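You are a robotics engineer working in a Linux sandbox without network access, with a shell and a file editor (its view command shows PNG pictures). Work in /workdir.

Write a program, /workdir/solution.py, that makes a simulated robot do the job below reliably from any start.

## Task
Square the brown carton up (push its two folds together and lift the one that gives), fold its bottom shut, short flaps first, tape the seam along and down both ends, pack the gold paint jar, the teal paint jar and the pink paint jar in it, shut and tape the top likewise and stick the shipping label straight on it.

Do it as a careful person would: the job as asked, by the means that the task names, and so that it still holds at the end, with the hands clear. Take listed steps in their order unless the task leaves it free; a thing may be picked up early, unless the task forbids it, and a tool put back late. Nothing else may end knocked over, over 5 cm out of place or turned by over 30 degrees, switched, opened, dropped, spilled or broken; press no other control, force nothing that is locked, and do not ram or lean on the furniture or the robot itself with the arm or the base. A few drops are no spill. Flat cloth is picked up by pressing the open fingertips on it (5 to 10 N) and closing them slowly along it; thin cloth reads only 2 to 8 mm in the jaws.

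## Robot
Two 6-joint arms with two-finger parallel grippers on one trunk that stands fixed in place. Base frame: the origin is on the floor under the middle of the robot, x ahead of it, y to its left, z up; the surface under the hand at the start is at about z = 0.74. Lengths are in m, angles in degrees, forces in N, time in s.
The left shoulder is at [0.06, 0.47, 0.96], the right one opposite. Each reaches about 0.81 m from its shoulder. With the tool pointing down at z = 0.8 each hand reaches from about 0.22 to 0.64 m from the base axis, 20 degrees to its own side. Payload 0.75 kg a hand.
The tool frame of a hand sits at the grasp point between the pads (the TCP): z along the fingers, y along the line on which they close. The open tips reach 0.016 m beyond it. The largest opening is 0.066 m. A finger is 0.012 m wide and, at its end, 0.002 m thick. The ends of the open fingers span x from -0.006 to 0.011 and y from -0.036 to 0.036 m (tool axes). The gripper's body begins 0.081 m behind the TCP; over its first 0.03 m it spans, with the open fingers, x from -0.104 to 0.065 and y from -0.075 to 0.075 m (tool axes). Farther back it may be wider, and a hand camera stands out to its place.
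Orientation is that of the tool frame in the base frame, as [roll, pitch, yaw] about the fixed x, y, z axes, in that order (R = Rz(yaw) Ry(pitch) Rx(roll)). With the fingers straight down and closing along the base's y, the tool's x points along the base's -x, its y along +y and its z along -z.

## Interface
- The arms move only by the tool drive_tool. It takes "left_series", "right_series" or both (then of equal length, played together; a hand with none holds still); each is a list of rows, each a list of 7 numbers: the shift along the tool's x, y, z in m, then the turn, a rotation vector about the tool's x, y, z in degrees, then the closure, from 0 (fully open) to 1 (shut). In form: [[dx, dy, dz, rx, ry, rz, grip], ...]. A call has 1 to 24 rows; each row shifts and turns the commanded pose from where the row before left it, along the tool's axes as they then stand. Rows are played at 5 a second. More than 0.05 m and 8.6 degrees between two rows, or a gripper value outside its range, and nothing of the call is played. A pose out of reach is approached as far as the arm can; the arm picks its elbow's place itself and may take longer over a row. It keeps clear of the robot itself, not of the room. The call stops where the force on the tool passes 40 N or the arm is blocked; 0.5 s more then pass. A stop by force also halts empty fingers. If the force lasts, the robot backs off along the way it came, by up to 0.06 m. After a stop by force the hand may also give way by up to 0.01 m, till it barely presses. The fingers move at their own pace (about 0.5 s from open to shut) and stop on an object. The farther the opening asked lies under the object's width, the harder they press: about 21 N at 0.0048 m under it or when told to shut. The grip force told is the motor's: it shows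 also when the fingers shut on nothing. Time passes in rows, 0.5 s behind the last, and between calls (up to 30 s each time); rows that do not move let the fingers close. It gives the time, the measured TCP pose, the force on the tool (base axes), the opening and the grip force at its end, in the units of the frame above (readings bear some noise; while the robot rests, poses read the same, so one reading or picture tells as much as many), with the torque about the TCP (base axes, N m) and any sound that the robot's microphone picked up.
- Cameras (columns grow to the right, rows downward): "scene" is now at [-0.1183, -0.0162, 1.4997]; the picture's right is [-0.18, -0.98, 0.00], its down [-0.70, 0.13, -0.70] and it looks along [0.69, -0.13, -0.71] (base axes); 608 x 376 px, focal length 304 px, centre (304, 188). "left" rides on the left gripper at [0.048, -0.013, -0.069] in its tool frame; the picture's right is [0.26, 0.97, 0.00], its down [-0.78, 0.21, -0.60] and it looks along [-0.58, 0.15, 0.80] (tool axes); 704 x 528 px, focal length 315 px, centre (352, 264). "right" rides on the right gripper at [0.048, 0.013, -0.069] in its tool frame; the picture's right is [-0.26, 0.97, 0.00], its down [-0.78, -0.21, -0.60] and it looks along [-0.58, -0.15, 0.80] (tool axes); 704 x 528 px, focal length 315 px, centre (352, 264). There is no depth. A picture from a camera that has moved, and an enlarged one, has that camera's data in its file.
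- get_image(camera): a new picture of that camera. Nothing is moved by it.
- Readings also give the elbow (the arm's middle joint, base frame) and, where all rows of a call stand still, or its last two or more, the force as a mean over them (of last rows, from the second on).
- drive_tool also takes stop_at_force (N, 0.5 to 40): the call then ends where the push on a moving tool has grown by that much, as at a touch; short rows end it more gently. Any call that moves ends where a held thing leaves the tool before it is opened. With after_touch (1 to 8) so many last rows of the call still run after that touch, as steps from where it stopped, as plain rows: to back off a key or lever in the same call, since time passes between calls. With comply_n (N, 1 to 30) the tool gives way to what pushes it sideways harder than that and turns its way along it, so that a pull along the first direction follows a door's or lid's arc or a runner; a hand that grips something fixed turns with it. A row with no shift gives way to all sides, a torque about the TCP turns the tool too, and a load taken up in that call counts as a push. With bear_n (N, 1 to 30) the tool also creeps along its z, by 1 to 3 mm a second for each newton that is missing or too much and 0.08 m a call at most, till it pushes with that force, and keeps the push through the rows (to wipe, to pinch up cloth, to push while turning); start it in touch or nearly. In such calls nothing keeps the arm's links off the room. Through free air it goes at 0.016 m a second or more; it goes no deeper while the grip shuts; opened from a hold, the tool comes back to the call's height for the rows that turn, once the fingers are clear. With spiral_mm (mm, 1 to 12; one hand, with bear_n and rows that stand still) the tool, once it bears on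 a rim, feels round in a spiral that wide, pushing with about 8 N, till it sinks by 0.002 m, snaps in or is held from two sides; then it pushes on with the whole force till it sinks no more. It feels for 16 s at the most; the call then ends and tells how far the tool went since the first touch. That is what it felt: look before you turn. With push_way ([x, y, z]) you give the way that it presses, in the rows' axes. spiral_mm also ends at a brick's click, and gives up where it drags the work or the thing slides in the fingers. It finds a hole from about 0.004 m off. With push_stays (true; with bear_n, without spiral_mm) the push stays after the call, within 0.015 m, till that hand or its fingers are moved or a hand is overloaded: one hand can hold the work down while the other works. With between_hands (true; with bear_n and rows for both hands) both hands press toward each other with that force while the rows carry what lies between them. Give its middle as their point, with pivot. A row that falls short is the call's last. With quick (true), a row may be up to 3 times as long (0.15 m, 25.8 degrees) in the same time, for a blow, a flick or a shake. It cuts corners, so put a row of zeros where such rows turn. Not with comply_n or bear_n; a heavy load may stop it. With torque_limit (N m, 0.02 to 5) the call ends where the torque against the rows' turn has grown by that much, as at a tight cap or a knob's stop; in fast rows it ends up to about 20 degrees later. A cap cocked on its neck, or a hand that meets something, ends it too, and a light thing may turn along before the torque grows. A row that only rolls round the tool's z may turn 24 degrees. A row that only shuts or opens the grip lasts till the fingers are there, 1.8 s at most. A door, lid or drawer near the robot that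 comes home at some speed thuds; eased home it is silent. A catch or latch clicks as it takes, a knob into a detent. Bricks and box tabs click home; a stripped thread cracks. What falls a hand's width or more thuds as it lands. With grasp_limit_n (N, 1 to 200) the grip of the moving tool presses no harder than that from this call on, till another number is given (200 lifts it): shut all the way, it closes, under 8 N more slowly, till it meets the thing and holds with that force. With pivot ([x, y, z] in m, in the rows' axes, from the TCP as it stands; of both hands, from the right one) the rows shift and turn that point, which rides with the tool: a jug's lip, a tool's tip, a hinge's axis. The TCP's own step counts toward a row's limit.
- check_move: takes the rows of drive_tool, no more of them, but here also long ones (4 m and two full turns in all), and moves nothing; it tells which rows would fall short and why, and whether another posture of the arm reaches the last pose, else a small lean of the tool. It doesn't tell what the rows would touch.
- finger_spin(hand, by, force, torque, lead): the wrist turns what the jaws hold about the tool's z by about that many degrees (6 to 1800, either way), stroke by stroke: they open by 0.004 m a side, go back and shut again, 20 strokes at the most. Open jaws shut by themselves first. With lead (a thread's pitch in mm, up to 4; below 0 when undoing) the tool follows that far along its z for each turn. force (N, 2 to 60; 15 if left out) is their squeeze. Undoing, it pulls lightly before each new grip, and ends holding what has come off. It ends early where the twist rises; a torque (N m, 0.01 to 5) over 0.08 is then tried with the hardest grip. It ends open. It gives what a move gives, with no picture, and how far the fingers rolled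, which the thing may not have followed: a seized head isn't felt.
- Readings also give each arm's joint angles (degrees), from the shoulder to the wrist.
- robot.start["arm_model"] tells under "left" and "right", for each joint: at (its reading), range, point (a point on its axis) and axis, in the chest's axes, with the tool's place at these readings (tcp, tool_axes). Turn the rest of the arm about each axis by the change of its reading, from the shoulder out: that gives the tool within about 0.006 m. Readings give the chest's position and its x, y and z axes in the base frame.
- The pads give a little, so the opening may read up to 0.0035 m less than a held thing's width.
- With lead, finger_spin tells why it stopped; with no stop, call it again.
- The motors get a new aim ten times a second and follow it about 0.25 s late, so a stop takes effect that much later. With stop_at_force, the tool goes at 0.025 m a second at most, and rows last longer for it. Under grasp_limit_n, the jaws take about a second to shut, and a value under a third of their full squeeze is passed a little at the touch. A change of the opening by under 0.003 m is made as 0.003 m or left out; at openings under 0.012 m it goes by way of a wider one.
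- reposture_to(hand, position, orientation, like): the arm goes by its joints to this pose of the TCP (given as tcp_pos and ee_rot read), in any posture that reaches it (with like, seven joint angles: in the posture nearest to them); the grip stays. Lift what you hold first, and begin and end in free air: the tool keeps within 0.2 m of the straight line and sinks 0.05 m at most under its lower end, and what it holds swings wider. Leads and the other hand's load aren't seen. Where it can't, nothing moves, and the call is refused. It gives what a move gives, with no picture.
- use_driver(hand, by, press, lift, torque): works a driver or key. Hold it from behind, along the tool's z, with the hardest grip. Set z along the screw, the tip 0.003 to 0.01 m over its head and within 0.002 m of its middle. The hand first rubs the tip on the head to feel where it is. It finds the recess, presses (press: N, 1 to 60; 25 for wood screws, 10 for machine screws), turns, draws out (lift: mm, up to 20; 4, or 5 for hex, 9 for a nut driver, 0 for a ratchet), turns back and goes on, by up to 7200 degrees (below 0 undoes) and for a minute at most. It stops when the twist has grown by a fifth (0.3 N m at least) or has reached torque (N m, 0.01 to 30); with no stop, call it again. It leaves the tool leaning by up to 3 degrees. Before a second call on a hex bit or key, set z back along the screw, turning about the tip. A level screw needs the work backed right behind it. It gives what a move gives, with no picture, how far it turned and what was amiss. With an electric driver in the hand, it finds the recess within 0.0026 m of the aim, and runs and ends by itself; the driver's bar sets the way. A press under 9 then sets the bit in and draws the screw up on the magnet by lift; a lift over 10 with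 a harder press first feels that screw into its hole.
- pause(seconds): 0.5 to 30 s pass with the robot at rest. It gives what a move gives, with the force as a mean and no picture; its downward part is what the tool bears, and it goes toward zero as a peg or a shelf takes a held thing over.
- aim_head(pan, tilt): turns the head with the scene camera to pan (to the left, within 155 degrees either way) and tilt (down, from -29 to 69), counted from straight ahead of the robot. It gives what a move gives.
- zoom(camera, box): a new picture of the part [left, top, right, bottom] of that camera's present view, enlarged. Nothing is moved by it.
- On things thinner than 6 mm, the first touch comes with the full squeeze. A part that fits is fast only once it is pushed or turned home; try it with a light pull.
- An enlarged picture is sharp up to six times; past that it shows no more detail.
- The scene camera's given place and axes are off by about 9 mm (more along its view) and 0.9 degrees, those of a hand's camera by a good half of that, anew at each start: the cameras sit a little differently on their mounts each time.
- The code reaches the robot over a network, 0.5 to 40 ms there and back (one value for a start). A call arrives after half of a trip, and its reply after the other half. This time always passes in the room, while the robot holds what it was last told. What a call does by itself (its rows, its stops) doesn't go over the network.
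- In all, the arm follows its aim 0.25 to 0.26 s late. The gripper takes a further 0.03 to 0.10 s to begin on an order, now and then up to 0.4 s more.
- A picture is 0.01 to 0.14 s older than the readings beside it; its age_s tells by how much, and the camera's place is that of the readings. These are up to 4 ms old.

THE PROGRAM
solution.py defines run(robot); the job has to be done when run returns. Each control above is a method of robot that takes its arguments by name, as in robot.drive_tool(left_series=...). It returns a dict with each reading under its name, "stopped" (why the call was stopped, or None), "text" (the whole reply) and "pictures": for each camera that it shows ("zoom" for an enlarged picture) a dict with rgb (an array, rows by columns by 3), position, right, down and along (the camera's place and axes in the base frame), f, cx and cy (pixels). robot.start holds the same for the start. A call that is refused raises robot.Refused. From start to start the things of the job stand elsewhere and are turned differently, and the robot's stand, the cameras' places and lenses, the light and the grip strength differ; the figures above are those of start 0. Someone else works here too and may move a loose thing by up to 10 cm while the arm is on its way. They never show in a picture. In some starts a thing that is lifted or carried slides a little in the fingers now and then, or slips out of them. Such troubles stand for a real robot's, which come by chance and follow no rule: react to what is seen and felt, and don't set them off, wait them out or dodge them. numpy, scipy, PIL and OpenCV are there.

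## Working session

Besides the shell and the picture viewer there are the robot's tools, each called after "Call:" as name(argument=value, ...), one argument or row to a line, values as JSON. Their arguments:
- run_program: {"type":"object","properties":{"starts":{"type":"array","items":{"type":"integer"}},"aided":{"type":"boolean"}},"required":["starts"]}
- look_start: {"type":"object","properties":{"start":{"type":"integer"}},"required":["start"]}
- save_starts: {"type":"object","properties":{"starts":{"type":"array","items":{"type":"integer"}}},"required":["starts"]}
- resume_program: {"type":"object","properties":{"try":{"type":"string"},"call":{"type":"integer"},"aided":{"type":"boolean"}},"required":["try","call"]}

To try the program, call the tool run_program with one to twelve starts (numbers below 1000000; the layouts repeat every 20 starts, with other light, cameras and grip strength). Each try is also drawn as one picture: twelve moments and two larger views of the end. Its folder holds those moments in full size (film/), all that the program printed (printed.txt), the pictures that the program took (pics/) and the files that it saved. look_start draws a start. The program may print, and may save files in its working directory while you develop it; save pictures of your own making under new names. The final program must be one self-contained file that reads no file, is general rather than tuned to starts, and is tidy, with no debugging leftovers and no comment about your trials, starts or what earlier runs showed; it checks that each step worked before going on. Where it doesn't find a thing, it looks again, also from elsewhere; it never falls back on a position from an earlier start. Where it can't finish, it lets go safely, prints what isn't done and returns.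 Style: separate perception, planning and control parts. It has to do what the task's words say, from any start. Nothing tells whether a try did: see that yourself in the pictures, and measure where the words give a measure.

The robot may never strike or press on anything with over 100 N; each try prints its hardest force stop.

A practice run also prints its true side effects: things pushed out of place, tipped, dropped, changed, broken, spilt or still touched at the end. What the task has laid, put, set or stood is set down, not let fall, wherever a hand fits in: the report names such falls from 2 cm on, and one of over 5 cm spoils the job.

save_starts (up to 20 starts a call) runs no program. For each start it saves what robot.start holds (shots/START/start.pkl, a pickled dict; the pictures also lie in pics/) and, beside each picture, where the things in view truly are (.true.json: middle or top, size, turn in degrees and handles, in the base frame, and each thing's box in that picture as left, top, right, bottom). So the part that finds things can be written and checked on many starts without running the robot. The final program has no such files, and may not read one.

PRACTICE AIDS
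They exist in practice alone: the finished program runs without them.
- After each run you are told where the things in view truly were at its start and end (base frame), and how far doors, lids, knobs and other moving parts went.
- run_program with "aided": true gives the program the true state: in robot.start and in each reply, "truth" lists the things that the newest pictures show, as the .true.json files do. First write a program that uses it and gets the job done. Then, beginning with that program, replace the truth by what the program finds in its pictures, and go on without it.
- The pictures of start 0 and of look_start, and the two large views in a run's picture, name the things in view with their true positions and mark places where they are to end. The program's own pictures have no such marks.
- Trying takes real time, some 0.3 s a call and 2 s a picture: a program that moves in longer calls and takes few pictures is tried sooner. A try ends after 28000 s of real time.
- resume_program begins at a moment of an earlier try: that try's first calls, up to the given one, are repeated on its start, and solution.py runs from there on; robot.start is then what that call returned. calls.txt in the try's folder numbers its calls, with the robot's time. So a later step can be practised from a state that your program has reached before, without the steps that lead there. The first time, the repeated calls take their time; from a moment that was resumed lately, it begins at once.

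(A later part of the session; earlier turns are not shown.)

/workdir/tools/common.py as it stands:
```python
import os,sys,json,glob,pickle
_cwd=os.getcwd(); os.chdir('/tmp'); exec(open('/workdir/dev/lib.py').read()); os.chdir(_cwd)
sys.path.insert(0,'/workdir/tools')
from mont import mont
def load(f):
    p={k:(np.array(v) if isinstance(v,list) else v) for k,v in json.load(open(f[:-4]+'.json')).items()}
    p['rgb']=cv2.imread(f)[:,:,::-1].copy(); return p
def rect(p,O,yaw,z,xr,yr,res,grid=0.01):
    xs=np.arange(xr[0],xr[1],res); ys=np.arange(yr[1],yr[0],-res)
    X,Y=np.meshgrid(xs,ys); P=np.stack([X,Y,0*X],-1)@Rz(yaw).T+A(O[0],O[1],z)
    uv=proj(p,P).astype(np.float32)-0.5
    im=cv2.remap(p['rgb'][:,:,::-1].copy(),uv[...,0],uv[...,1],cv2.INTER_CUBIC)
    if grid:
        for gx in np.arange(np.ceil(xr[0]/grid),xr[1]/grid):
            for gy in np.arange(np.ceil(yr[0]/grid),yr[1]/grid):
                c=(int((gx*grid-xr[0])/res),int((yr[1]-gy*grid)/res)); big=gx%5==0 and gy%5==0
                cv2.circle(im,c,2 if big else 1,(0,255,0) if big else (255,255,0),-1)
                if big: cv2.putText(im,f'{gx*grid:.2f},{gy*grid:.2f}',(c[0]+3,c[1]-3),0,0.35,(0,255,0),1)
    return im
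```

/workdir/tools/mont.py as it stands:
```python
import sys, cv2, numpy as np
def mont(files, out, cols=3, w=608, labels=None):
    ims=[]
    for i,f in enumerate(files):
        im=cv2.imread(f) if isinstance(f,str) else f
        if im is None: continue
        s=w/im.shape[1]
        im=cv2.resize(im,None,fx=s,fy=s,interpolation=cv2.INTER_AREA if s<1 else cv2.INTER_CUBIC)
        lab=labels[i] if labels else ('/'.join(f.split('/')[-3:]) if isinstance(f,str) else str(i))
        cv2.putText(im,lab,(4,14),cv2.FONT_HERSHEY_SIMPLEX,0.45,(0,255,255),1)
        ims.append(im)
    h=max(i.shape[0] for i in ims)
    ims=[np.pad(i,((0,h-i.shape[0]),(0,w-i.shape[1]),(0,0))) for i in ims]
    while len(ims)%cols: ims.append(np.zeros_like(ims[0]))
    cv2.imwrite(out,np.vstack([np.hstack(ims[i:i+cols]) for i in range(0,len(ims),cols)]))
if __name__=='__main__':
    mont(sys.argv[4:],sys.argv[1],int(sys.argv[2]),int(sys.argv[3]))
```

View /workdir/v/a.png

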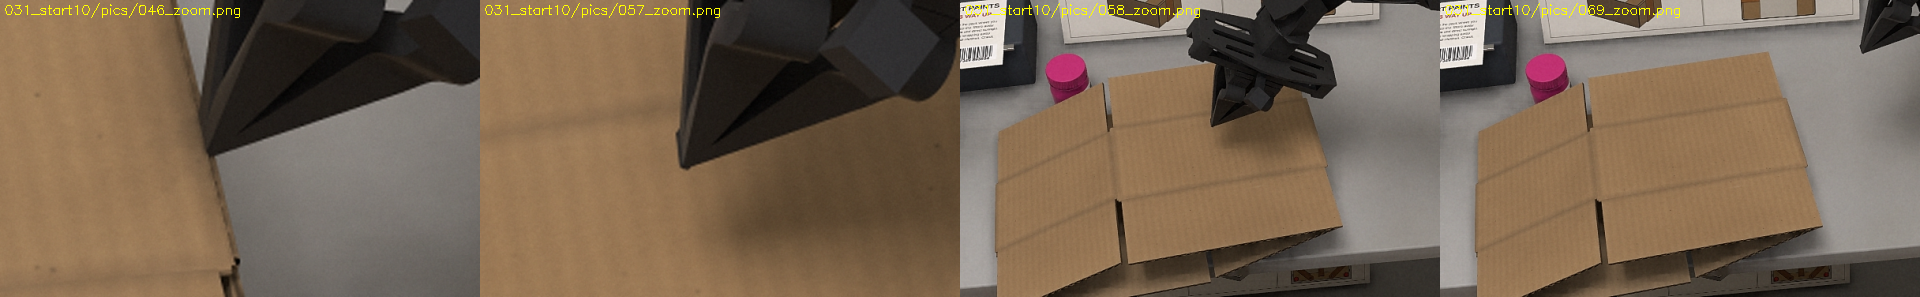

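```bash
cd /workdir && ls && ls src dev tools runs | head -100
```

```text
__pycache__
dev
pics
runs
shots
solution.py
src
start0
tools
v
dev:
common.py
lib.py
opening.py
x.py

runs:
002_start0
003_start17
004_start11
005_start14
006_start14
007_start14
008_start14
009_start14
010_start14
011_start14
012_start13
013_start13
014_start13
015_start13
016_start10
016_start3
017_start14
018_start11
018_start13
019_start14
020_start14
021_start14
022_start14
023_start14
024_start14
025_start10
025_start13
025_start34
026_start10
027_start10
028_start10
029_start10
030_start10
031_start10

src:
a_geom.py
b_control.py
z_dev.py

tools:
b.sh
common.py
fr.py
last.sh
layouts.py
mont.py
show.sh
```

```bash
cd /workdir && cat src/a_geom.py src/b_control.py
```

```text
import cv2
import numpy as np
from scipy import ndimage, optimize
from scipy.spatial.transform import Rotation

# =====================================================================================================
# Geometry
# =====================================================================================================

UP = np.array([0.0, 0.0, 1.0])


def vec(*parts):
    return np.array(parts, float)


def sin(degrees):
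    return np.sin(np.radians(degrees))


def cos(degrees):
    return np.cos(np.radians(degrees))


def atan(y, x):
    return np.degrees(np.arctan2(y, x))


def norm(v):
    return float(np.linalg.norm(v))


def unit(v):
    return np.asarray(v, float) / norm(v)


def wrap(degrees, period=360):
    return (degrees + period / 2) % period - period / 2


def turn(rotation_vector):
    """Rotation matrix of a rotation vector in degrees."""
    return Rotation.from_rotvec(np.radians(rotation_vector)).as_matrix()


def turn_of(matrix):
    return np.degrees(Rotation.from_matrix(matrix).as_rotvec())


def rx(degrees):
    return turn((degrees, 0, 0))


def ry(degrees):
    return turn((0, degrees, 0))


def rz(degrees):
    return turn((0, 0, degrees))


def axes(z, y=None, x=None):
    """Axes with the given z, and with y or x as near to the given one as that allows."""
    z = unit(z)
    if y is None:
        y = np.cross(z, x)
    x = unit(np.cross(y, z))
    return np.column_stack([x, np.cross(z, x), z])


class Pose:
    """A place and axes; also a frame in which points and other poses are given."""

    def __init__(self, p, R=np.eye(3)):
        self.p, self.R = np.array(p, float), np.array(R, float)

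    def __matmul__(self, other):
        if isinstance(other, Pose):
            return Pose(self @ other.p, self.R @ other.R)
        return self.p + np.asarray(other, float) @ self.R.T

    def inverse(self):
        return Pose(-self.R.T @ self.p, self.R.T)

    def shifted(self, *shift):
        return Pose(self.p + np.ravel(shift), self.R)

    def toward(self, other, share):
        return Pose(self.p + share * (other.p - self.p), self.R @ turn(share * turn_of(self.R.T @ other.R)))

    @property
    def yaw(self):
        return atan(self.R[1, 0], self.R[0, 0])


# ----- the arms ---------------------------------------------------------------------------------------

HANDS = ("left", "right")
SIDE = {"left": 1, "right": -1}
UPPER_ARM, FOREARM, HAND, ELBOW_OFFSET = 0.3059, 0.3, 0.1997, 11.31
JOINT_RANGE = np.array([[-175, 175], [-104, 70], [2, 178], [-175, 175], [-105, 126], [-175, 175]], float)


def shoulder(hand):
    return vec(0.06, 0.47 * SIDE[hand], 0.96)


def tool_at(hand, joints):
    """Forward kinematics."""
    swing, lift, elbow, twist, bend, roll = joints
    s = -SIDE[hand]
    forearm = rz(s * swing) @ ry(lift + elbow - 90)
    wrist = shoulder(hand) + rz(s * swing) @ ry(lift + ELBOW_OFFSET) @ UP * UPPER_ARM + forearm[:, 0] * FOREARM
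    R = forearm @ rx(s * twist) @ ry(bend) @ rx(s * roll) @ ry(90)
    return Pose(wrist + R[:, 2] * HAND, R)


def joints_for(hand, pose):
    """Inverse kinematics with the elbow up; None where the pose is out of reach."""
    s = -SIDE[hand]
    wrist = pose.p - pose.R[:, 2] * HAND - shoulder(hand)
    swing, out, reach = atan(wrist[1], wrist[0]), norm(wrist[:2]), norm(wrist)
    if not 0.05 < reach < UPPER_ARM + FOREARM - 1e-4:
        return None
    inner = np.degrees(np.arccos((UPPER_ARM ** 2 + reach ** 2 - FOREARM ** 2) / (2 * UPPER_ARM * reach)))
    lean = atan(out, wrist[2]) - inner
    pitch = atan(UPPER_ARM * cos(lean) - wrist[2], out - UPPER_ARM * sin(lean))
    M = (rz(swing) @ ry(pitch)).T @ pose.R @ ry(-90)
    bend = np.degrees(np.arccos(np.clip(M[0, 0], -1, 1)))
    lift = lean - ELBOW_OFFSET
    return vec(s * swing, lift, pitch + 90 - lift, s * atan(M[1, 0], -M[2, 0]), bend, s * atan(M[0, 1], M[0, 2]))


def joint_room(hand, pose):
    """Degrees to the nearest joint limit at that pose; negative where it can't be taken."""
    joints = joints_for(hand, pose)
    return -99.0 if joints is None else float(np.minimum(joints - JOINT_RANGE[:, 0], JOINT_RANGE[:, 1] - joints).min())


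# =====================================================================================================
# Control
# =====================================================================================================

OPEN, SHUT = 0.0, 1.0
FULL_OPENING = 0.066
FINGERTIP = vec(0.002, 0, 0.016)
EASING = (0.015, 0.006, 0.002)


class Trouble(Exception):
    """A step did not work."""


def closure(opening):
    return 1 - opening / FULL_OPENING


def tip_at(point, R):
    """The tool's pose that puts the middle of the fingertips at the point."""
    return Pose(np.asarray(point) - R @ FINGERTIP, R)


class Arm:
    """Turns wanted poses into rows. Each joint is led by its friction and its sag, so that it gets there."""

    def __init__(self, name, pose, grip):
        self.name, self.grip, self.trim = name, grip, np.zeros(6)
        self.restart(pose)

    def restart(self, pose):
        self.want = self.sent = pose
        self.joints, self.way = joints_for(self.name, pose), np.zeros(6)

    def row_to(self, pose, grip):
        joints, aim = joints_for(self.name, pose), pose
        if joints is not None and joints[2] > 20:
            if self.joints is not None:
                self.way = np.clip(self.way + wrap(joints - self.joints) / 0.15, -1, 1)
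            out = norm((pose @ (0, 0, -0.1) - shoulder(self.name))[:2])
            friction = vec(0.14, 0.12 + 2.1 * out, 0.46, 0.18, 0.25, 0.2)
            sag = vec(0, 3.35 * out - 0.27, 0.42, 0, 0, 0)
            aim = tool_at(self.name, joints + self.way * friction - sag - self.trim)
        step = self.sent.inverse() @ aim
        shift, rotation = step.p, turn_of(step.R)
        share = min(1, 0.049 / max(norm(shift), 1e-9), 8.5 / max(norm(rotation), 1e-9))
        self.sent = self.sent @ Pose(share * shift, turn(share * rotation))
        self.want, self.joints, self.grip = pose, joints, grip
        return [float(x) for x in (*(share * shift), *(share * rotation), grip)]

    def learn_trim(self, measured):
        joints = joints_for(self.name, measured)
        if joints is not None and self.joints is not None:
            self.trim = np.clip(self.trim + 0.8 * wrap(joints - self.joints), -2.5, 2.5)
            self.joints = joints


class Control:
    """Moves the hands through poses in the base frame."""

    def __init__(self, robot):
        self.robot, self.reading = robot, robot.start
        self.arms = {hand: Arm(hand, self.pose(hand), OPEN) for hand in HANDS}

    def call(self, name, **arguments):
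        reply = getattr(self.robot, name)(**arguments)
        if "left_tcp_pos" in reply:
            self.reading = reply
        return reply

    def pose(self, hand):
        R = Rotation.from_euler("xyz", self.reading[hand + "_ee_rot"], degrees=True).as_matrix()
        return Pose(self.reading[hand + "_tcp_pos"], R)

    def want(self, hand):
        return self.arms[hand].want

    def opening(self, hand):
        return self.reading[hand + "_width"]

    def move(self, step=0.03, swing=6.0, **arguments):
        """left, right: a pose, a closure or a list of these; both lists are played together, entry by entry.

        Other arguments go to drive_tool. Tells whether the move ran to its end.
        """
        paths = {hand: arguments.pop(hand) for hand in HANDS if hand in arguments}
        paths = {hand: path if isinstance(path, list) else [path] for hand, path in paths.items()}
        now = {hand: (self.want(hand), self.arms[hand].grip) for hand in paths}
        rows, last = [], max(map(len, paths.values())) - 1
        for index in range(last + 1):
            goal, count, size = {}, 1, 0
            for hand, path in paths.items():
                entry, (pose, grip) = path[min(index, len(path) - 1)], now[hand]
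                goal[hand] = (entry, grip) if isinstance(entry, Pose) else (pose, entry)
                way = pose.inverse() @ goal[hand][0]
                count = max(count, int(np.ceil(max(norm(way.p) / step, norm(turn_of(way.R)) / swing) - 1e-6)))
                size = max(size, norm(way.p) + 0.003 * norm(turn_of(way.R)))
            shares = [(k + 1) / count for k in range(count)]
            if index == last:
                shares[-1:] = [1 - left / size for left in EASING if left < 0.7 * size / count] + [1]
            rows += [{hand: (now[hand][0].toward(pose, share), grip) for hand, (pose, grip) in goal.items()}
                     for share in shares]
            now = goal
        for first in range(0, len(rows), 24):
            series = {hand + "_series": [self.arms[hand].row_to(*row[hand]) for row in rows[first:first + 24]]
                      for hand in paths}
            if self.call("drive_tool", **series, **arguments)["stopped"]:
                for hand in paths:
                    self.arms[hand].restart(self.pose(hand))
                return False
        return True

    def settle(self, *hands, tolerance=0.003, rounds=2):
        """In free air: takes out what is left between the wanted and the read pose."""
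        for _ in range(rounds):
            off = [hand for hand in hands if norm(self.pose(hand).p - self.want(hand).p) > tolerance]
            if not off:
                return
            for hand in off:
                self.arms[hand].learn_trim(self.pose(hand))
            self.move(**{hand: self.want(hand) for hand in off})

    def reposture(self, hand, pose):
        orientation = Rotation.from_matrix(pose.R).as_euler("xyz", degrees=True)
        like = np.insert(joints_for(hand, pose), 2, 0)
        self.call("reposture_to", hand=hand, position=pose.p.tolist(), orientation=orientation.tolist(),
                  like=like.tolist())
        self.arms[hand].restart(pose)
```

```bash
cd /workdir && cat src/z_dev.py dev/common.py dev/opening.py; cat tools/b.sh tools/show.sh tools/last.sh; ls dev
```

```text
# ---------------- development harness (not part of the final program) ----------------
import pickle, os, json, time, traceback
np.set_printoptions(precision=4, suppress=True, linewidth=200)
_LOG = open('log.txt', 'w')
def log(*a): print(*a, file=_LOG, flush=True)
class Spy:
    """wraps robot: counts calls, keeps truth, logs"""
    def __init__(s, robot):
        s._r = robot; s.start = robot.start; s.Refused = robot.Refused; s.n = 0; s.T = {}; s.fresh = {}; s.c = None; s.upd(robot.start); s.tag = ''
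    def upd(s, r):
        if r.get('truth'):
            s.fresh = {t['name']: t for t in r['truth']}; s.T.update(s.fresh)
    def __getattr__(s, name):
        def f(**kw):
            r = getattr(s._r, name)(**kw); s.n += 1; s.upd(r)
            if name in ('drive_tool', 'reposture_to') and s.c is not None:
                for h in HANDS:
                    if h + '_series' in kw:
                        p = np.array(r[h + '_tcp_pos']); w = s.c.want(h); R = Rotation.from_euler('xyz', r[h + '_ee_rot'], degrees=True).as_matrix()
                        log(f"#{s.n} t={r['time_s']} {h[0]} p={np.round(p,3)} e={np.round((p-w.p)*1000).astype(int)} r={np.round(turn_of(R@w.R.T)).astype(int)} F={np.round(r[h+'_ft_force']).astype(int)} w={r[h+'_width']} g={r[h+'_gripper_force']:.0f} room={joint_room(h,w):.0f}")
                extra = [l for l in r['text'].split('\n') if not l.startswith(('stop', 'time_s', 'left', 'right', 'chest', 'head pan'))]
                if r['stopped'] or extra: log('   !!', r['stopped'], extra)
            return r
        return f
    def carton(s, tag=''):
        o = []; fl = []
        for n, t in s.fresh.items():
            if n == 'brown carton': o.insert(0, f"C{t['centre']} yaw{t['yaw']} tilt{t['tilt']}")
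            elif n.startswith('brown carton') and 'now' in t:
                k = ''.join(w[0] for w in n.split()[2:])
                if abs(t['now']) > .7: fl.append(k + f"={t['now']:.0f}")
            elif n != 'brown carton inside' and n.startswith('brown carton') or 'tape' in n and 'gun' not in n: o.append(str(t))
        log('   TRUTH', tag, ' '.join(o + sorted(fl)))
def project(p, X):
    d = np.asarray(X, float) - p['position']; z = d @ p['along']
    return np.stack([p['cx'] + p['f'] * (d @ p['right']) / z, p['cy'] + p['f'] * (d @ p['down']) / z], -1)
class Dev:
    def __init__(s, robot, state=None):
        s.spy = Spy(robot); s.c = Control(s.spy); s.spy.c = s.c; s.view = robot.start['pictures'].get('scene'); s.v = {}
        if state:
            d = pickle.load(open(state, 'rb')); s.spy.n = d['n']; s.view = d['view']; s.v = d['v']; s.spy.T = {**d['T'], **s.spy.T}
            for h in HANDS:
                a = s.c.arms[h]
                for k, v in d['arms'][h].items(): setattr(a, k, Pose(*v) if k in ('want', 'sent') else v)
    def save(s, name):
        arms = {h: {k: ((v.p, v.R) if isinstance(v, Pose) else v) for k, v in vars(a).items()} for h, a in s.c.arms.items()}
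        view = {k: v for k, v in s.view.items() if k != 'rgb'}
        pickle.dump(dict(n=s.spy.n, view=view, v=s.v, arms=arms, T=s.spy.T), open(f'st_{name}.pkl', 'wb')); log(f'=== saved {name} at call {s.spy.n}')
    def aim(s, pan, tilt):
        s.c.call('aim_head', pan=pan, tilt=tilt); s.view = s.pic('scene')
    def pic(s, cam): return s.c.call('get_image', camera=cam)['pictures'][cam]
    def zoom(s, X, half):
        p = s.view; u, v = project(p, X); w = half * p['f'] / ((np.asarray(X) - p['position']) @ p['along']); H, W = 376, 608; hh = w * H / W
        u = np.clip(u, w, W - w); v = np.clip(v, hh, H - hh)
        return s.c.call('zoom', camera='scene', box=[int(u - w), int(v - hh), int(u + w), int(v + hh)])['pictures']['zoom']
TABLE=0.74
DOWN=axes((0,0,-1),y=(0,1,0))
def flat_frame(d):
    t=d.spy.T['brown carton']; return Pose((*t['centre'][:2],TABLE),rz(t['yaw']+90))
def lean(side,tilt): return axes((0,-side*sin(tilt),-cos(tilt)),x=(-1,0,0))
def feel_table(c,poses):
    z={}
    for dz in (.004,0,-.004,-.008,-.012,-.016,-.02):
        W={h:P.shifted(0,0,dz) for h,P in poses.items() if h not in z}
        if not W: break
        c.move(**W,step=.005)
        for h in W:
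            if c.pose(h).p[2]-c.want(h).p[2]>.0032: z[h]=c.pose(h).p[2]-poses[h].p[2]
    return z
def aimed(azimuth,tilt): return rz(azimuth)@ry(-tilt)@DOWN
def move_jar(d,name,xy,hand='left',az=None,tilt=0):
    c=d.c; p=np.array(d.spy.T[name+' paint jar']['centre']); p[2]=.785; q=vec(*xy,.786)
    a=lambda p:atan(*(p-shoulder(hand))[1::-1]) if az is None else az
    P,Q=Pose(p,aimed(a(p),tilt)),Pose(q,aimed(a(q),tilt))
    c.move(**{hand:[OPEN,P.shifted(0,0,.09),P,SHUT,P.shifted(0,0,.09),Q.shifted(0,0,.09),Q,OPEN,Q.shifted(0,0,.1)]})
    log('jar',name,d.spy.T[name+' paint jar'])
def truth_carton(d,fresh=True):
    """carton frame K (u to the left wall, v front->back, w bottom->top), fold angle"""
    T={n[13:]:t for n,t in (d.spy.fresh if fresh else d.spy.T).items() if n.startswith('brown carton') and 'inside' not in n}
    th=[t['now'] if n!='back wall' else 180-t['now'] for n,t in T.items() if n.endswith('wall')]; th=th[0] if th else d.v.get('theta',90)
    s=.15*vec(-cos(th),sin(th),0); n=vec(sin(th),cos(th),0); h=.00175
    mid={'front':-s/2-(0,h,0),'back':s/2+(0,h,0),'left':vec(.11,0,0)+h*n,'right':vec(-.11,0,0)-h*n}; a=[]; b=[]
    for name,t in T.items():
        w=name.split()
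        if not w: a.append(mid['front']); b.append(t['centre'])
        elif w[-1]=='wall': a.append(mid[w[0]]); b.append(t['centre'])
        elif w[-1]=='flap': a.append(mid[w[0]]+vec(0,0,(.048 if w[0] in('front','back') else .044)*(1 if w[1]=='top' else -1))); b.append(t['pivot'])
    a,b=np.array(a),np.array(b); R=Rotation.align_vectors(b-b.mean(0),a-a.mean(0))[0].as_matrix(); K=Pose(b.mean(0)-R@a.mean(0),R)
    d.v['theta']=th
    return K,th,np.abs(K@a-b).max()
def show(d,tag=''):
    K,th,res=truth_carton(d); d.spy.carton(f'{tag} K={K.p} u={np.round(K.R[:,0],2)} w={np.round(K.R[:,2],2)} res={res:.4f} |'); return K
def open_tube(d,tl=36,tr=33):
    c=d.c; F=flat_frame(d); RL,RR=lean(1,tl),lean(-1,tr); x0=-.005
    L=lambda y,z:F@tip_at((x0,y,z),RL); R=lambda y,z:F@tip_at((x0,y,z),RR)
    c.reposture('left',L(.128,.06)); c.reposture('right',R(-.278,.06))
    c.move(left=[SHUT,L(.128,.04),L(.128,.016)],right=[SHUT,R(-.278,.04),R(-.278,.016)])
    z=feel_table(c,{'left':L(.128,0.008),'right':R(-.278,0.008)}); zl,zr=z['left']+.008,z['right']+.008
    tips=lambda:[F.inverse()@(c.pose(h)@FINGERTIP)-(0,0,z) for h,z in (('left',zl),('right',zr))]
    span=lambda:norm(np.subtract(*tips()))
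    push=lambda:-(F.R.T@c.reading['right_ft_force'])[1]
    def note(tag): a,b=tips(); d.spy.carton(f'{tag} L={a[1:]} R={b[1:]} dist={norm(a-b):.4f} push={push():.0f}')
    c.move(left=L(.128,zl+.001),right=R(-.278,zr+.008),step=.005)
    c.move(left=L(.11,zl-.0005),step=.005)
    bias=0; y=-.262
    for h,limit in ((.007,22),(.0083,22),(.0058,22),(.0075,28),(.009,28),(.006,28)):
        for k in range(4):
            c.move(right=[R(y-.012,zr+h+bias+.004),R(y-.012,zr+h+bias)],step=.005)
            c.move(right=R(y+.006,zr+h+bias),step=.005); note(f'RES touch {h}')
            err=tips()[1][2]-h
            if abs(err)<.0005: break
            bias-=.7*err
        z0=zr+h+bias; flat=span(); yy=y+.01
        c.move(right=R(yy,z0+.015),step=.005)
        while push()<limit-2 and yy<y+.05:
            yy+=np.clip((limit-push())/2000,.002,.006); c.move(right=R(yy,z0+.015),step=.004); note('RES push')
        flat=span(); lead=yy-y
        arc=lambda th,push,inward=0:R(y+.15-(.15-inward)*cos(th)+push,z0+(.15-inward)*sin(th))
        c.move(right=[arc(14,lead-.001),arc(23,lead-.006)],step=.008); note(f'RES arc 23 gain={flat-span():.4f}')
        if flat-span()>.003: break
        c.move(right=[arc(14,lead-.006),arc(4,.004),R(y-.012,z0+.004)],step=.008); note('RES down')
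    else: raise Trouble('no give')
    c.move(right=[arc(32,.5*lead),arc(45,.007),arc(58,.005,.002)],step=.008); note('arc 58')
    for th,inw in ((66,.005),(74,.008),(83,.009)):
        c.move(right=arc(th,.004,inw),step=.008); note(f'arc {th}')
    d.zoom(c.pose('right')@FINGERTIP,.03)
    c.move(left=L(.135,zl+.002),step=.005); note('RES left off')
    c.move(left=[L(.15,zl+.02),L(.22,.15),L(.3,.22)],step=.02); note('RES left gone')
    for th in (92,102,112,120,127):
        c.move(right=arc(th,.004,.009),step=.008); note(f'RES arc {th}')
    d.zoom(c.pose('right')@FINGERTIP,.03)
    d.zoom(F@(0,.0,.08),.25)
    for th in (120,112,104,96,88,80):
        c.move(right=arc(th,.002,.002),step=.008); note(f'back {th}')
    c.move(right=arc(80,0).shifted(0,-.05,.05)); note('RES released')
    c.call('pause',seconds=5); note('RES later')
    d.zoom(F@(0,-.0,0.08),.25); d.save('square')
#!/bin/bash
cd /workdir; cat src/a_geom.py src/b_control.py src/z_dev.py dev/common.py ${1:-dev/x.py} > solution.py; python3 -m py_compile solution.py
#!/bin/bash
# show.sh [cols] [width] [grep] [picture grep]
cd /workdir; date; d=$(tools/last.sh); cat $d/log.txt | grep -E "${3:-.}" | cut -c1-200; python3 tools/mont.py v/a.png ${1:-3} ${2:-600} $(ls $d/pics/*.png | grep -v '000_' | grep -E "${4:-.}")
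#!/bin/bash
ls -d /workdir/runs/* | sort | tail -${1:-1}
common.py
lib.py
opening.py
x.py
```

View /workdir/start0/pics/000_scene.png

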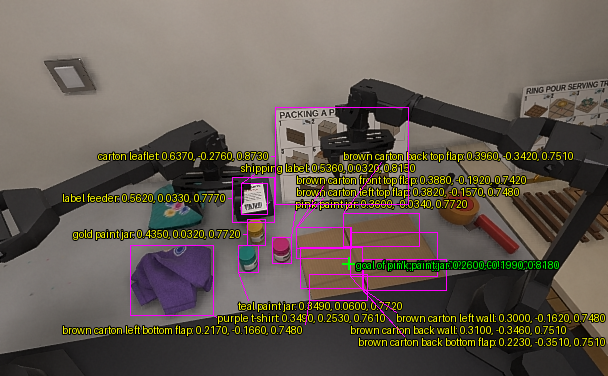

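```bash
cd /workdir && cat dev/x.py | tail -12; ls runs/031_start10 runs/031_start10/pics; cat shots/10/pics/000_scene.true.json | head -c 5000
```

```text
        c.move(right=arc(th,.004,.009),step=.008); note(f'RES arc {th}')
    d.zoom(c.pose('right')@FINGERTIP,.03)
    d.zoom(F@(0,.0,.08),.25)
    for th in (120,112,104,96,88,80):
        c.move(right=arc(th,.002,.002),step=.008); note(f'back {th}')
    c.move(right=arc(80,0).shifted(0,-.05,.05)); note('RES released')
    c.call('pause',seconds=5); note('RES later')
    d.zoom(F@(0,-.0,0.08),.25); d.save('square')
def run(robot):
    d=Dev(robot,'/workdir/runs/026_start10/st_clear.pkl'); c=d.c
    d.aim(-5,50)
    open_tube(d)
runs/031_start10:
calls.txt
film
film.png
log.txt
pics
printed.txt
solution.py
st_square.pkl

runs/031_start10/pics:
015_scene.json
015_scene.png
046_zoom.json
046_zoom.png
057_zoom.json
057_zoom.png
058_zoom.json
058_zoom.png
069_zoom.json
069_zoom.png
{"time_s": 0.0, "things": [{"name": "brown carton", "centre": [0.402, 0.021, 0.742], "size": [0.22, 0.096, 0.004], "yaw": -88.0, "tilt": 0, "foot_top_z": [0.74, 0.743]}, {"name": "gold paint jar", "centre": [0.402, 0.213, 0.772], "size": [0.048, 0.048, 0.064], "yaw": -104.0, "tilt": 0, "foot_top_z": [0.74, 0.804], "box": [237, 215, 255, 238]}, {"name": "brown carton inside", "top": [0.36, 0.02, 0.818], "size": [0.208, 0.138], "yaw": -88.0}, {"name": "teal paint jar", "centre": [0.441, 0.288, 0.772], "size": [0.048, 0.048, 0.064], "yaw": -21.0, "tilt": 0, "foot_top_z": [0.74, 0.804], "box": [217, 205, 235, 227]}, {"name": "pink paint jar", "centre": [0.544, 0.166, 0.772], "size": [0.048, 0.048, 0.064], "yaw": 41.0, "tilt": 0, "foot_top_z": [0.74, 0.804], "box": [259, 184, 274, 205]}, {"name": "shipping label", "centre": [0.601, 0.278, 0.815], "size":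 [0.076, 0.114, 0.0], "yaw": -87.0, "tilt": 0, "foot_top_z": [0.814, 0.816], "box": [223, 163, 249, 185]}, {"name": "brown carton back bottom flap", "centre": [0.32, -0.131, 0.751], "handles": [[0.291, -0.168, 0.751]], "moves": "turns", "axis": [0.03, -1.0, 0.0], "pivot": [0.358, -0.13, 0.751], "now": 0.0, "shut_open": [90.0, 0.0], "box": [320, 246, 393, 269]}, {"name": "brown carton back wall", "centre": [0.406, -0.129, 0.751], "moves": "turns", "axis": [-1.0, -0.03, 0.0], "pivot": [0.409, -0.239, 0.749], "now": 178.0, "shut_open": [90.0, 0.0], "box": [318, 221, 390, 247]}, {"name": "brown carton front bottom flap", "centre": [0.316, 0.019, 0.742], "handles": [[0.285, 0.053, 0.742]], "moves": "turns", "axis": [-0.03, 1.0, 0.0], "pivot": [0.354, 0.02, 0.742], "now": 0.0, "shut_open": [90.0, 0.0], "box": [269, 247, 342, 270]}, {"name": "brown carton left bottom flap", "centre": [0.319, 0.054, 0.748], "handles": [[0.29, 0.029, 0.749]], "moves": "turns", "axis": [0.03, -1.0, 0.03], "pivot": [0.357, 0.055, 0.748], "now": 0.0, "shut_open": [90.0, 0.0], "box": [269, 244, 318, 267]}, {"name": "brown carton left wall", "centre": [0.401, 0.056, 0.748], "moves": "turns", "axis": [-1.0, -0.03, 0.0], "pivot": [0.403, -0.019, 0.749], "now": 2.0, "shut_open": [90.0, 0.0], "box": [270, 222, 318, 245]}, {"name": "brown carton back top flap", "centre": [0.492, -0.127, 0.751], "handles": [[0.522, -0.126, 0.751]], "moves": "turns", "axis": [-0.03, 1.0, 0.0], "pivot": [0.454, -0.128, 0.751], "now": 0.0, "shut_open": [90.0, 0.0], "box": [318, 204, 383, 222]}, {"name": "brown carton front top flap", "centre": [0.488, 0.023, 0.742], "handles": [[0.518, 0.024, 0.742]], "moves": "turns", "axis": [0.03, -1.0, 0.0], "pivot": [0.45, 0.022, 0.742], "now": 0.0, "shut_open": [90.0, 0.0]}, {"name": "brown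 carton left top flap", "centre": [0.484, 0.058, 0.748], "handles": [[0.513, 0.059, 0.748]], "moves": "turns", "axis": [-0.03, 1.0, -0.03], "pivot": [0.445, 0.057, 0.748], "now": 0.0, "shut_open": [90.0, 0.0], "box": [274, 204, 317, 222]}, {"name": "purple t-shirt", "centre": [0.449, 0.453, 0.761], "corners": [[0.376, 0.534, 0.749], [0.346, 0.399, 0.75], [0.509, 0.365, 0.755], [0.497, 0.561, 0.755]], "top_z": 0.798, "own_corners": [[0.406, 0.445, 0.745], [0.392, 0.472, 0.742], [0.435, 0.408, 0.741], [0.392, 0.527, 0.741]], "lies_open": 0.27, "neck": [0.488, 0.442, 0.746], "box": [143, 196, 210, 244]}, {"name": "label feeder", "centre": [0.627, 0.279, 0.777], "size": [0.12, 0.118, 0.075], "yaw": -87.0, "tilt": 0, "foot_top_z": [0.74, 0.815], "box": [219, 159, 258, 193]}]}
```

```bash
cd /workdir && cat tools/layouts.py | head -40; cat tools/common.py; python3 - <<'E'
import json,glob,numpy as np
for s in range(20):
    T={}
    for f in glob.glob(f'shots/{s}/pics/*.true.json'):
        for t in json.load(open(f))['things']: T[t['name']]=t
    g=lambda n:(f"{T[n]['centre'][0]:.2f},{T[n]['centre'][1]:+.2f}/{T[n].get('yaw',0):.0f}" if n in T else '-')
    print(s,'C',g('brown carton'),'F',g('label feeder'),'L',g('carton leaflet'),'G',g('tape gun'),'T',g('purple t-shirt'),'J',*[g(n+' paint jar').split('/')[0] for n in('gold','teal','pink')])
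E
```

```text
import json,glob,pickle
import numpy as np
for s in range(20):
    T={}
    for f in glob.glob(f'shots/{s}/pics/*.true.json'):
        for t in json.load(open(f))['things']: T[t['name']]=t
    c=T.get('brown carton'); sh=T.get('purple t-shirt'); fd=T.get('label feeder'); g=T.get('red tape gun'); lf=T.get('carton leaflet')
    if not c and 'brown carton inside' in T: c={'centre':T['brown carton inside']['top'],'yaw':(T['brown carton inside']['yaw'],'in')}
    off=np.round(np.array(sh['centre'][:2])-[0.349,0.253],2) if sh else None
    print(s,'off',off,'C',c and (c['centre'][:2],c['yaw']),'J',[T[k+' paint jar']['centre'][:2] for k in ('gold','teal','pink') if k+' paint jar' in T],'F',fd and (fd['centre'][:2],fd['yaw']),'L',lf and (lf['centre'][:2],lf['yaw']))
import os,sys,json,glob,pickle
_cwd=os.getcwd(); os.chdir('/tmp'); exec(open('/workdir/dev/lib.py').read()); os.chdir(_cwd)
sys.path.insert(0,'/workdir/tools')
from mont import mont
def load(f):
    p={k:(np.array(v) if isinstance(v,list) else v) for k,v in json.load(open(f[:-4]+'.json')).items()}
    p['rgb']=cv2.imread(f)[:,:,::-1].copy(); return p
def rect(p,O,yaw,z,xr,yr,res,grid=0.01):
    xs=np.arange(xr[0],xr[1],res); ys=np.arange(yr[1],yr[0],-res)
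    X,Y=np.meshgrid(xs,ys); P=np.stack([X,Y,0*X],-1)@Rz(yaw).T+A(O[0],O[1],z)
    uv=proj(p,P).astype(np.float32)-0.5
    im=cv2.remap(p['rgb'][:,:,::-1].copy(),uv[...,0],uv[...,1],cv2.INTER_CUBIC)
    if grid:
        for gx in np.arange(np.ceil(xr[0]/grid),xr[1]/grid):
            for gy in np.arange(np.ceil(yr[0]/grid),yr[1]/grid):
                c=(int((gx*grid-xr[0])/res),int((yr[1]-gy*grid)/res)); big=gx%5==0 and gy%5==0
                cv2.circle(im,c,2 if big else 1,(0,255,0) if big else (255,255,0),-1)
                if big: cv2.putText(im,f'{gx*grid:.2f},{gy*grid:.2f}',(c[0]+3,c[1]-3),0,0.35,(0,255,0),1)
    return im
0 C 0.30,-0.20/-87 F 0.56,+0.03/-88 L 0.64,-0.28/-94 G - T 0.35,+0.25/0 J 0.43,+0.03 0.35,+0.06 0.36,-0.03
1 C 0.41,-0.22/-99 F - L 0.70,-0.25/-90 G - T 0.40,+0.30/0 J 0.35,+0.09 0.50,+0.15 0.47,-0.01
2 C 0.38,-0.17/-90 F 0.55,+0.08/-90 L - G - T 0.35,+0.30/0 J 0.42,+0.15 0.31,+0.05 0.41,-0.01
3 C 0.38,-0.03/-114 F 0.58,+0.24/-104 L - G - T 0.35,+0.45/0 J 0.44,+0.16 0.39,+0.26 0.31,+0.23
4 C - F 0.50,+0.16/-84 L 0.63,-0.17/-93 G - T 0.35,+0.35/0 J 0.35,+0.20 0.25,+0.10 0.36,+0.04
5 C 0.43,-0.16/-94 F - L 0.67,-0.23/-92 G - T 0.40,+0.30/0 J 0.42,+0.12 0.33,+0.07 0.45,+0.04
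6 C 0.37,-0.19/-72 F 0.57,+0.09/-92 L - G - T 0.40,+0.30/0 J 0.34,-0.01 0.35,+0.18 0.42,+0.08
7 C 0.38,-0.16/-100 F - L 0.63,-0.29/-89 G - T 0.35,+0.25/0 J 0.29,+0.01 0.44,+0.11 0.45,+0.01
8 C 0.42,-0.06/-99 F 0.61,+0.22/-54 L - G - T 0.40,+0.45/0 J 0.36,+0.22 0.45,+0.15 0.46,+0.33
9 C 0.40,-0.11/-103 F 0.57,+0.11/-63 L - G - T 0.35,+0.35/0 J 0.37,+0.10 0.29,+0.20 0.41,+0.19
10 C 0.40,+0.02/-88 F 0.63,+0.28/-87 L - G - T 0.45,+0.45/0 J 0.40,+0.21 0.44,+0.29 0.54,+0.17
11 C 0.48,-0.07/-90 F 0.65,+0.18/-90 L - G - T 0.45,+0.40/0 J 0.51,+0.21 0.36,+0.19 0.46,+0.09
12 C - F 0.60,+0.17/-72 L 0.65,-0.15/-90 G - T 0.35,+0.40/0 J 0.31,+0.16 0.43,+0.14 0.31,+0.26
13 C 0.48,-0.12/-90 F 0.65,+0.13/-90 L - G - T 0.45,+0.35/0 J 0.35,+0.18 0.44,+0.20 0.43,+0.06
14 C 0.38,-0.12/-90 F 0.55,+0.13/-90 L - G - T 0.35,+0.35/0 J 0.28,+0.07 0.32,+0.20 0.41,+0.15
15 C 0.38,-0.26/-94 F - L 0.68,-0.28/-89 G - T 0.40,+0.25/0 J 0.36,-0.05 0.42,+0.11 0.44,-0.06
16 C 0.42,-0.15/-86 F - L - G - T 0.40,+0.30/0 J 0.37,+0.00 0.34,+0.15 0.43,+0.09
17 C 0.42,-0.12/-101 F - L 0.67,-0.14/-89 G - T - J 0.38,+0.09 0.48,+0.12 0.42,+0.20
18 C - F - L 0.73,-0.15/-90 G - T 0.45,+0.40/0 J 0.55,+0.13 0.37,+0.12 0.46,+0.16
19 C 0.41,-0.26/-92 F - L 0.67,-0.26/-90 G - T - J 0.48,+0.01 0.32,+0.04 0.32,-0.07
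```

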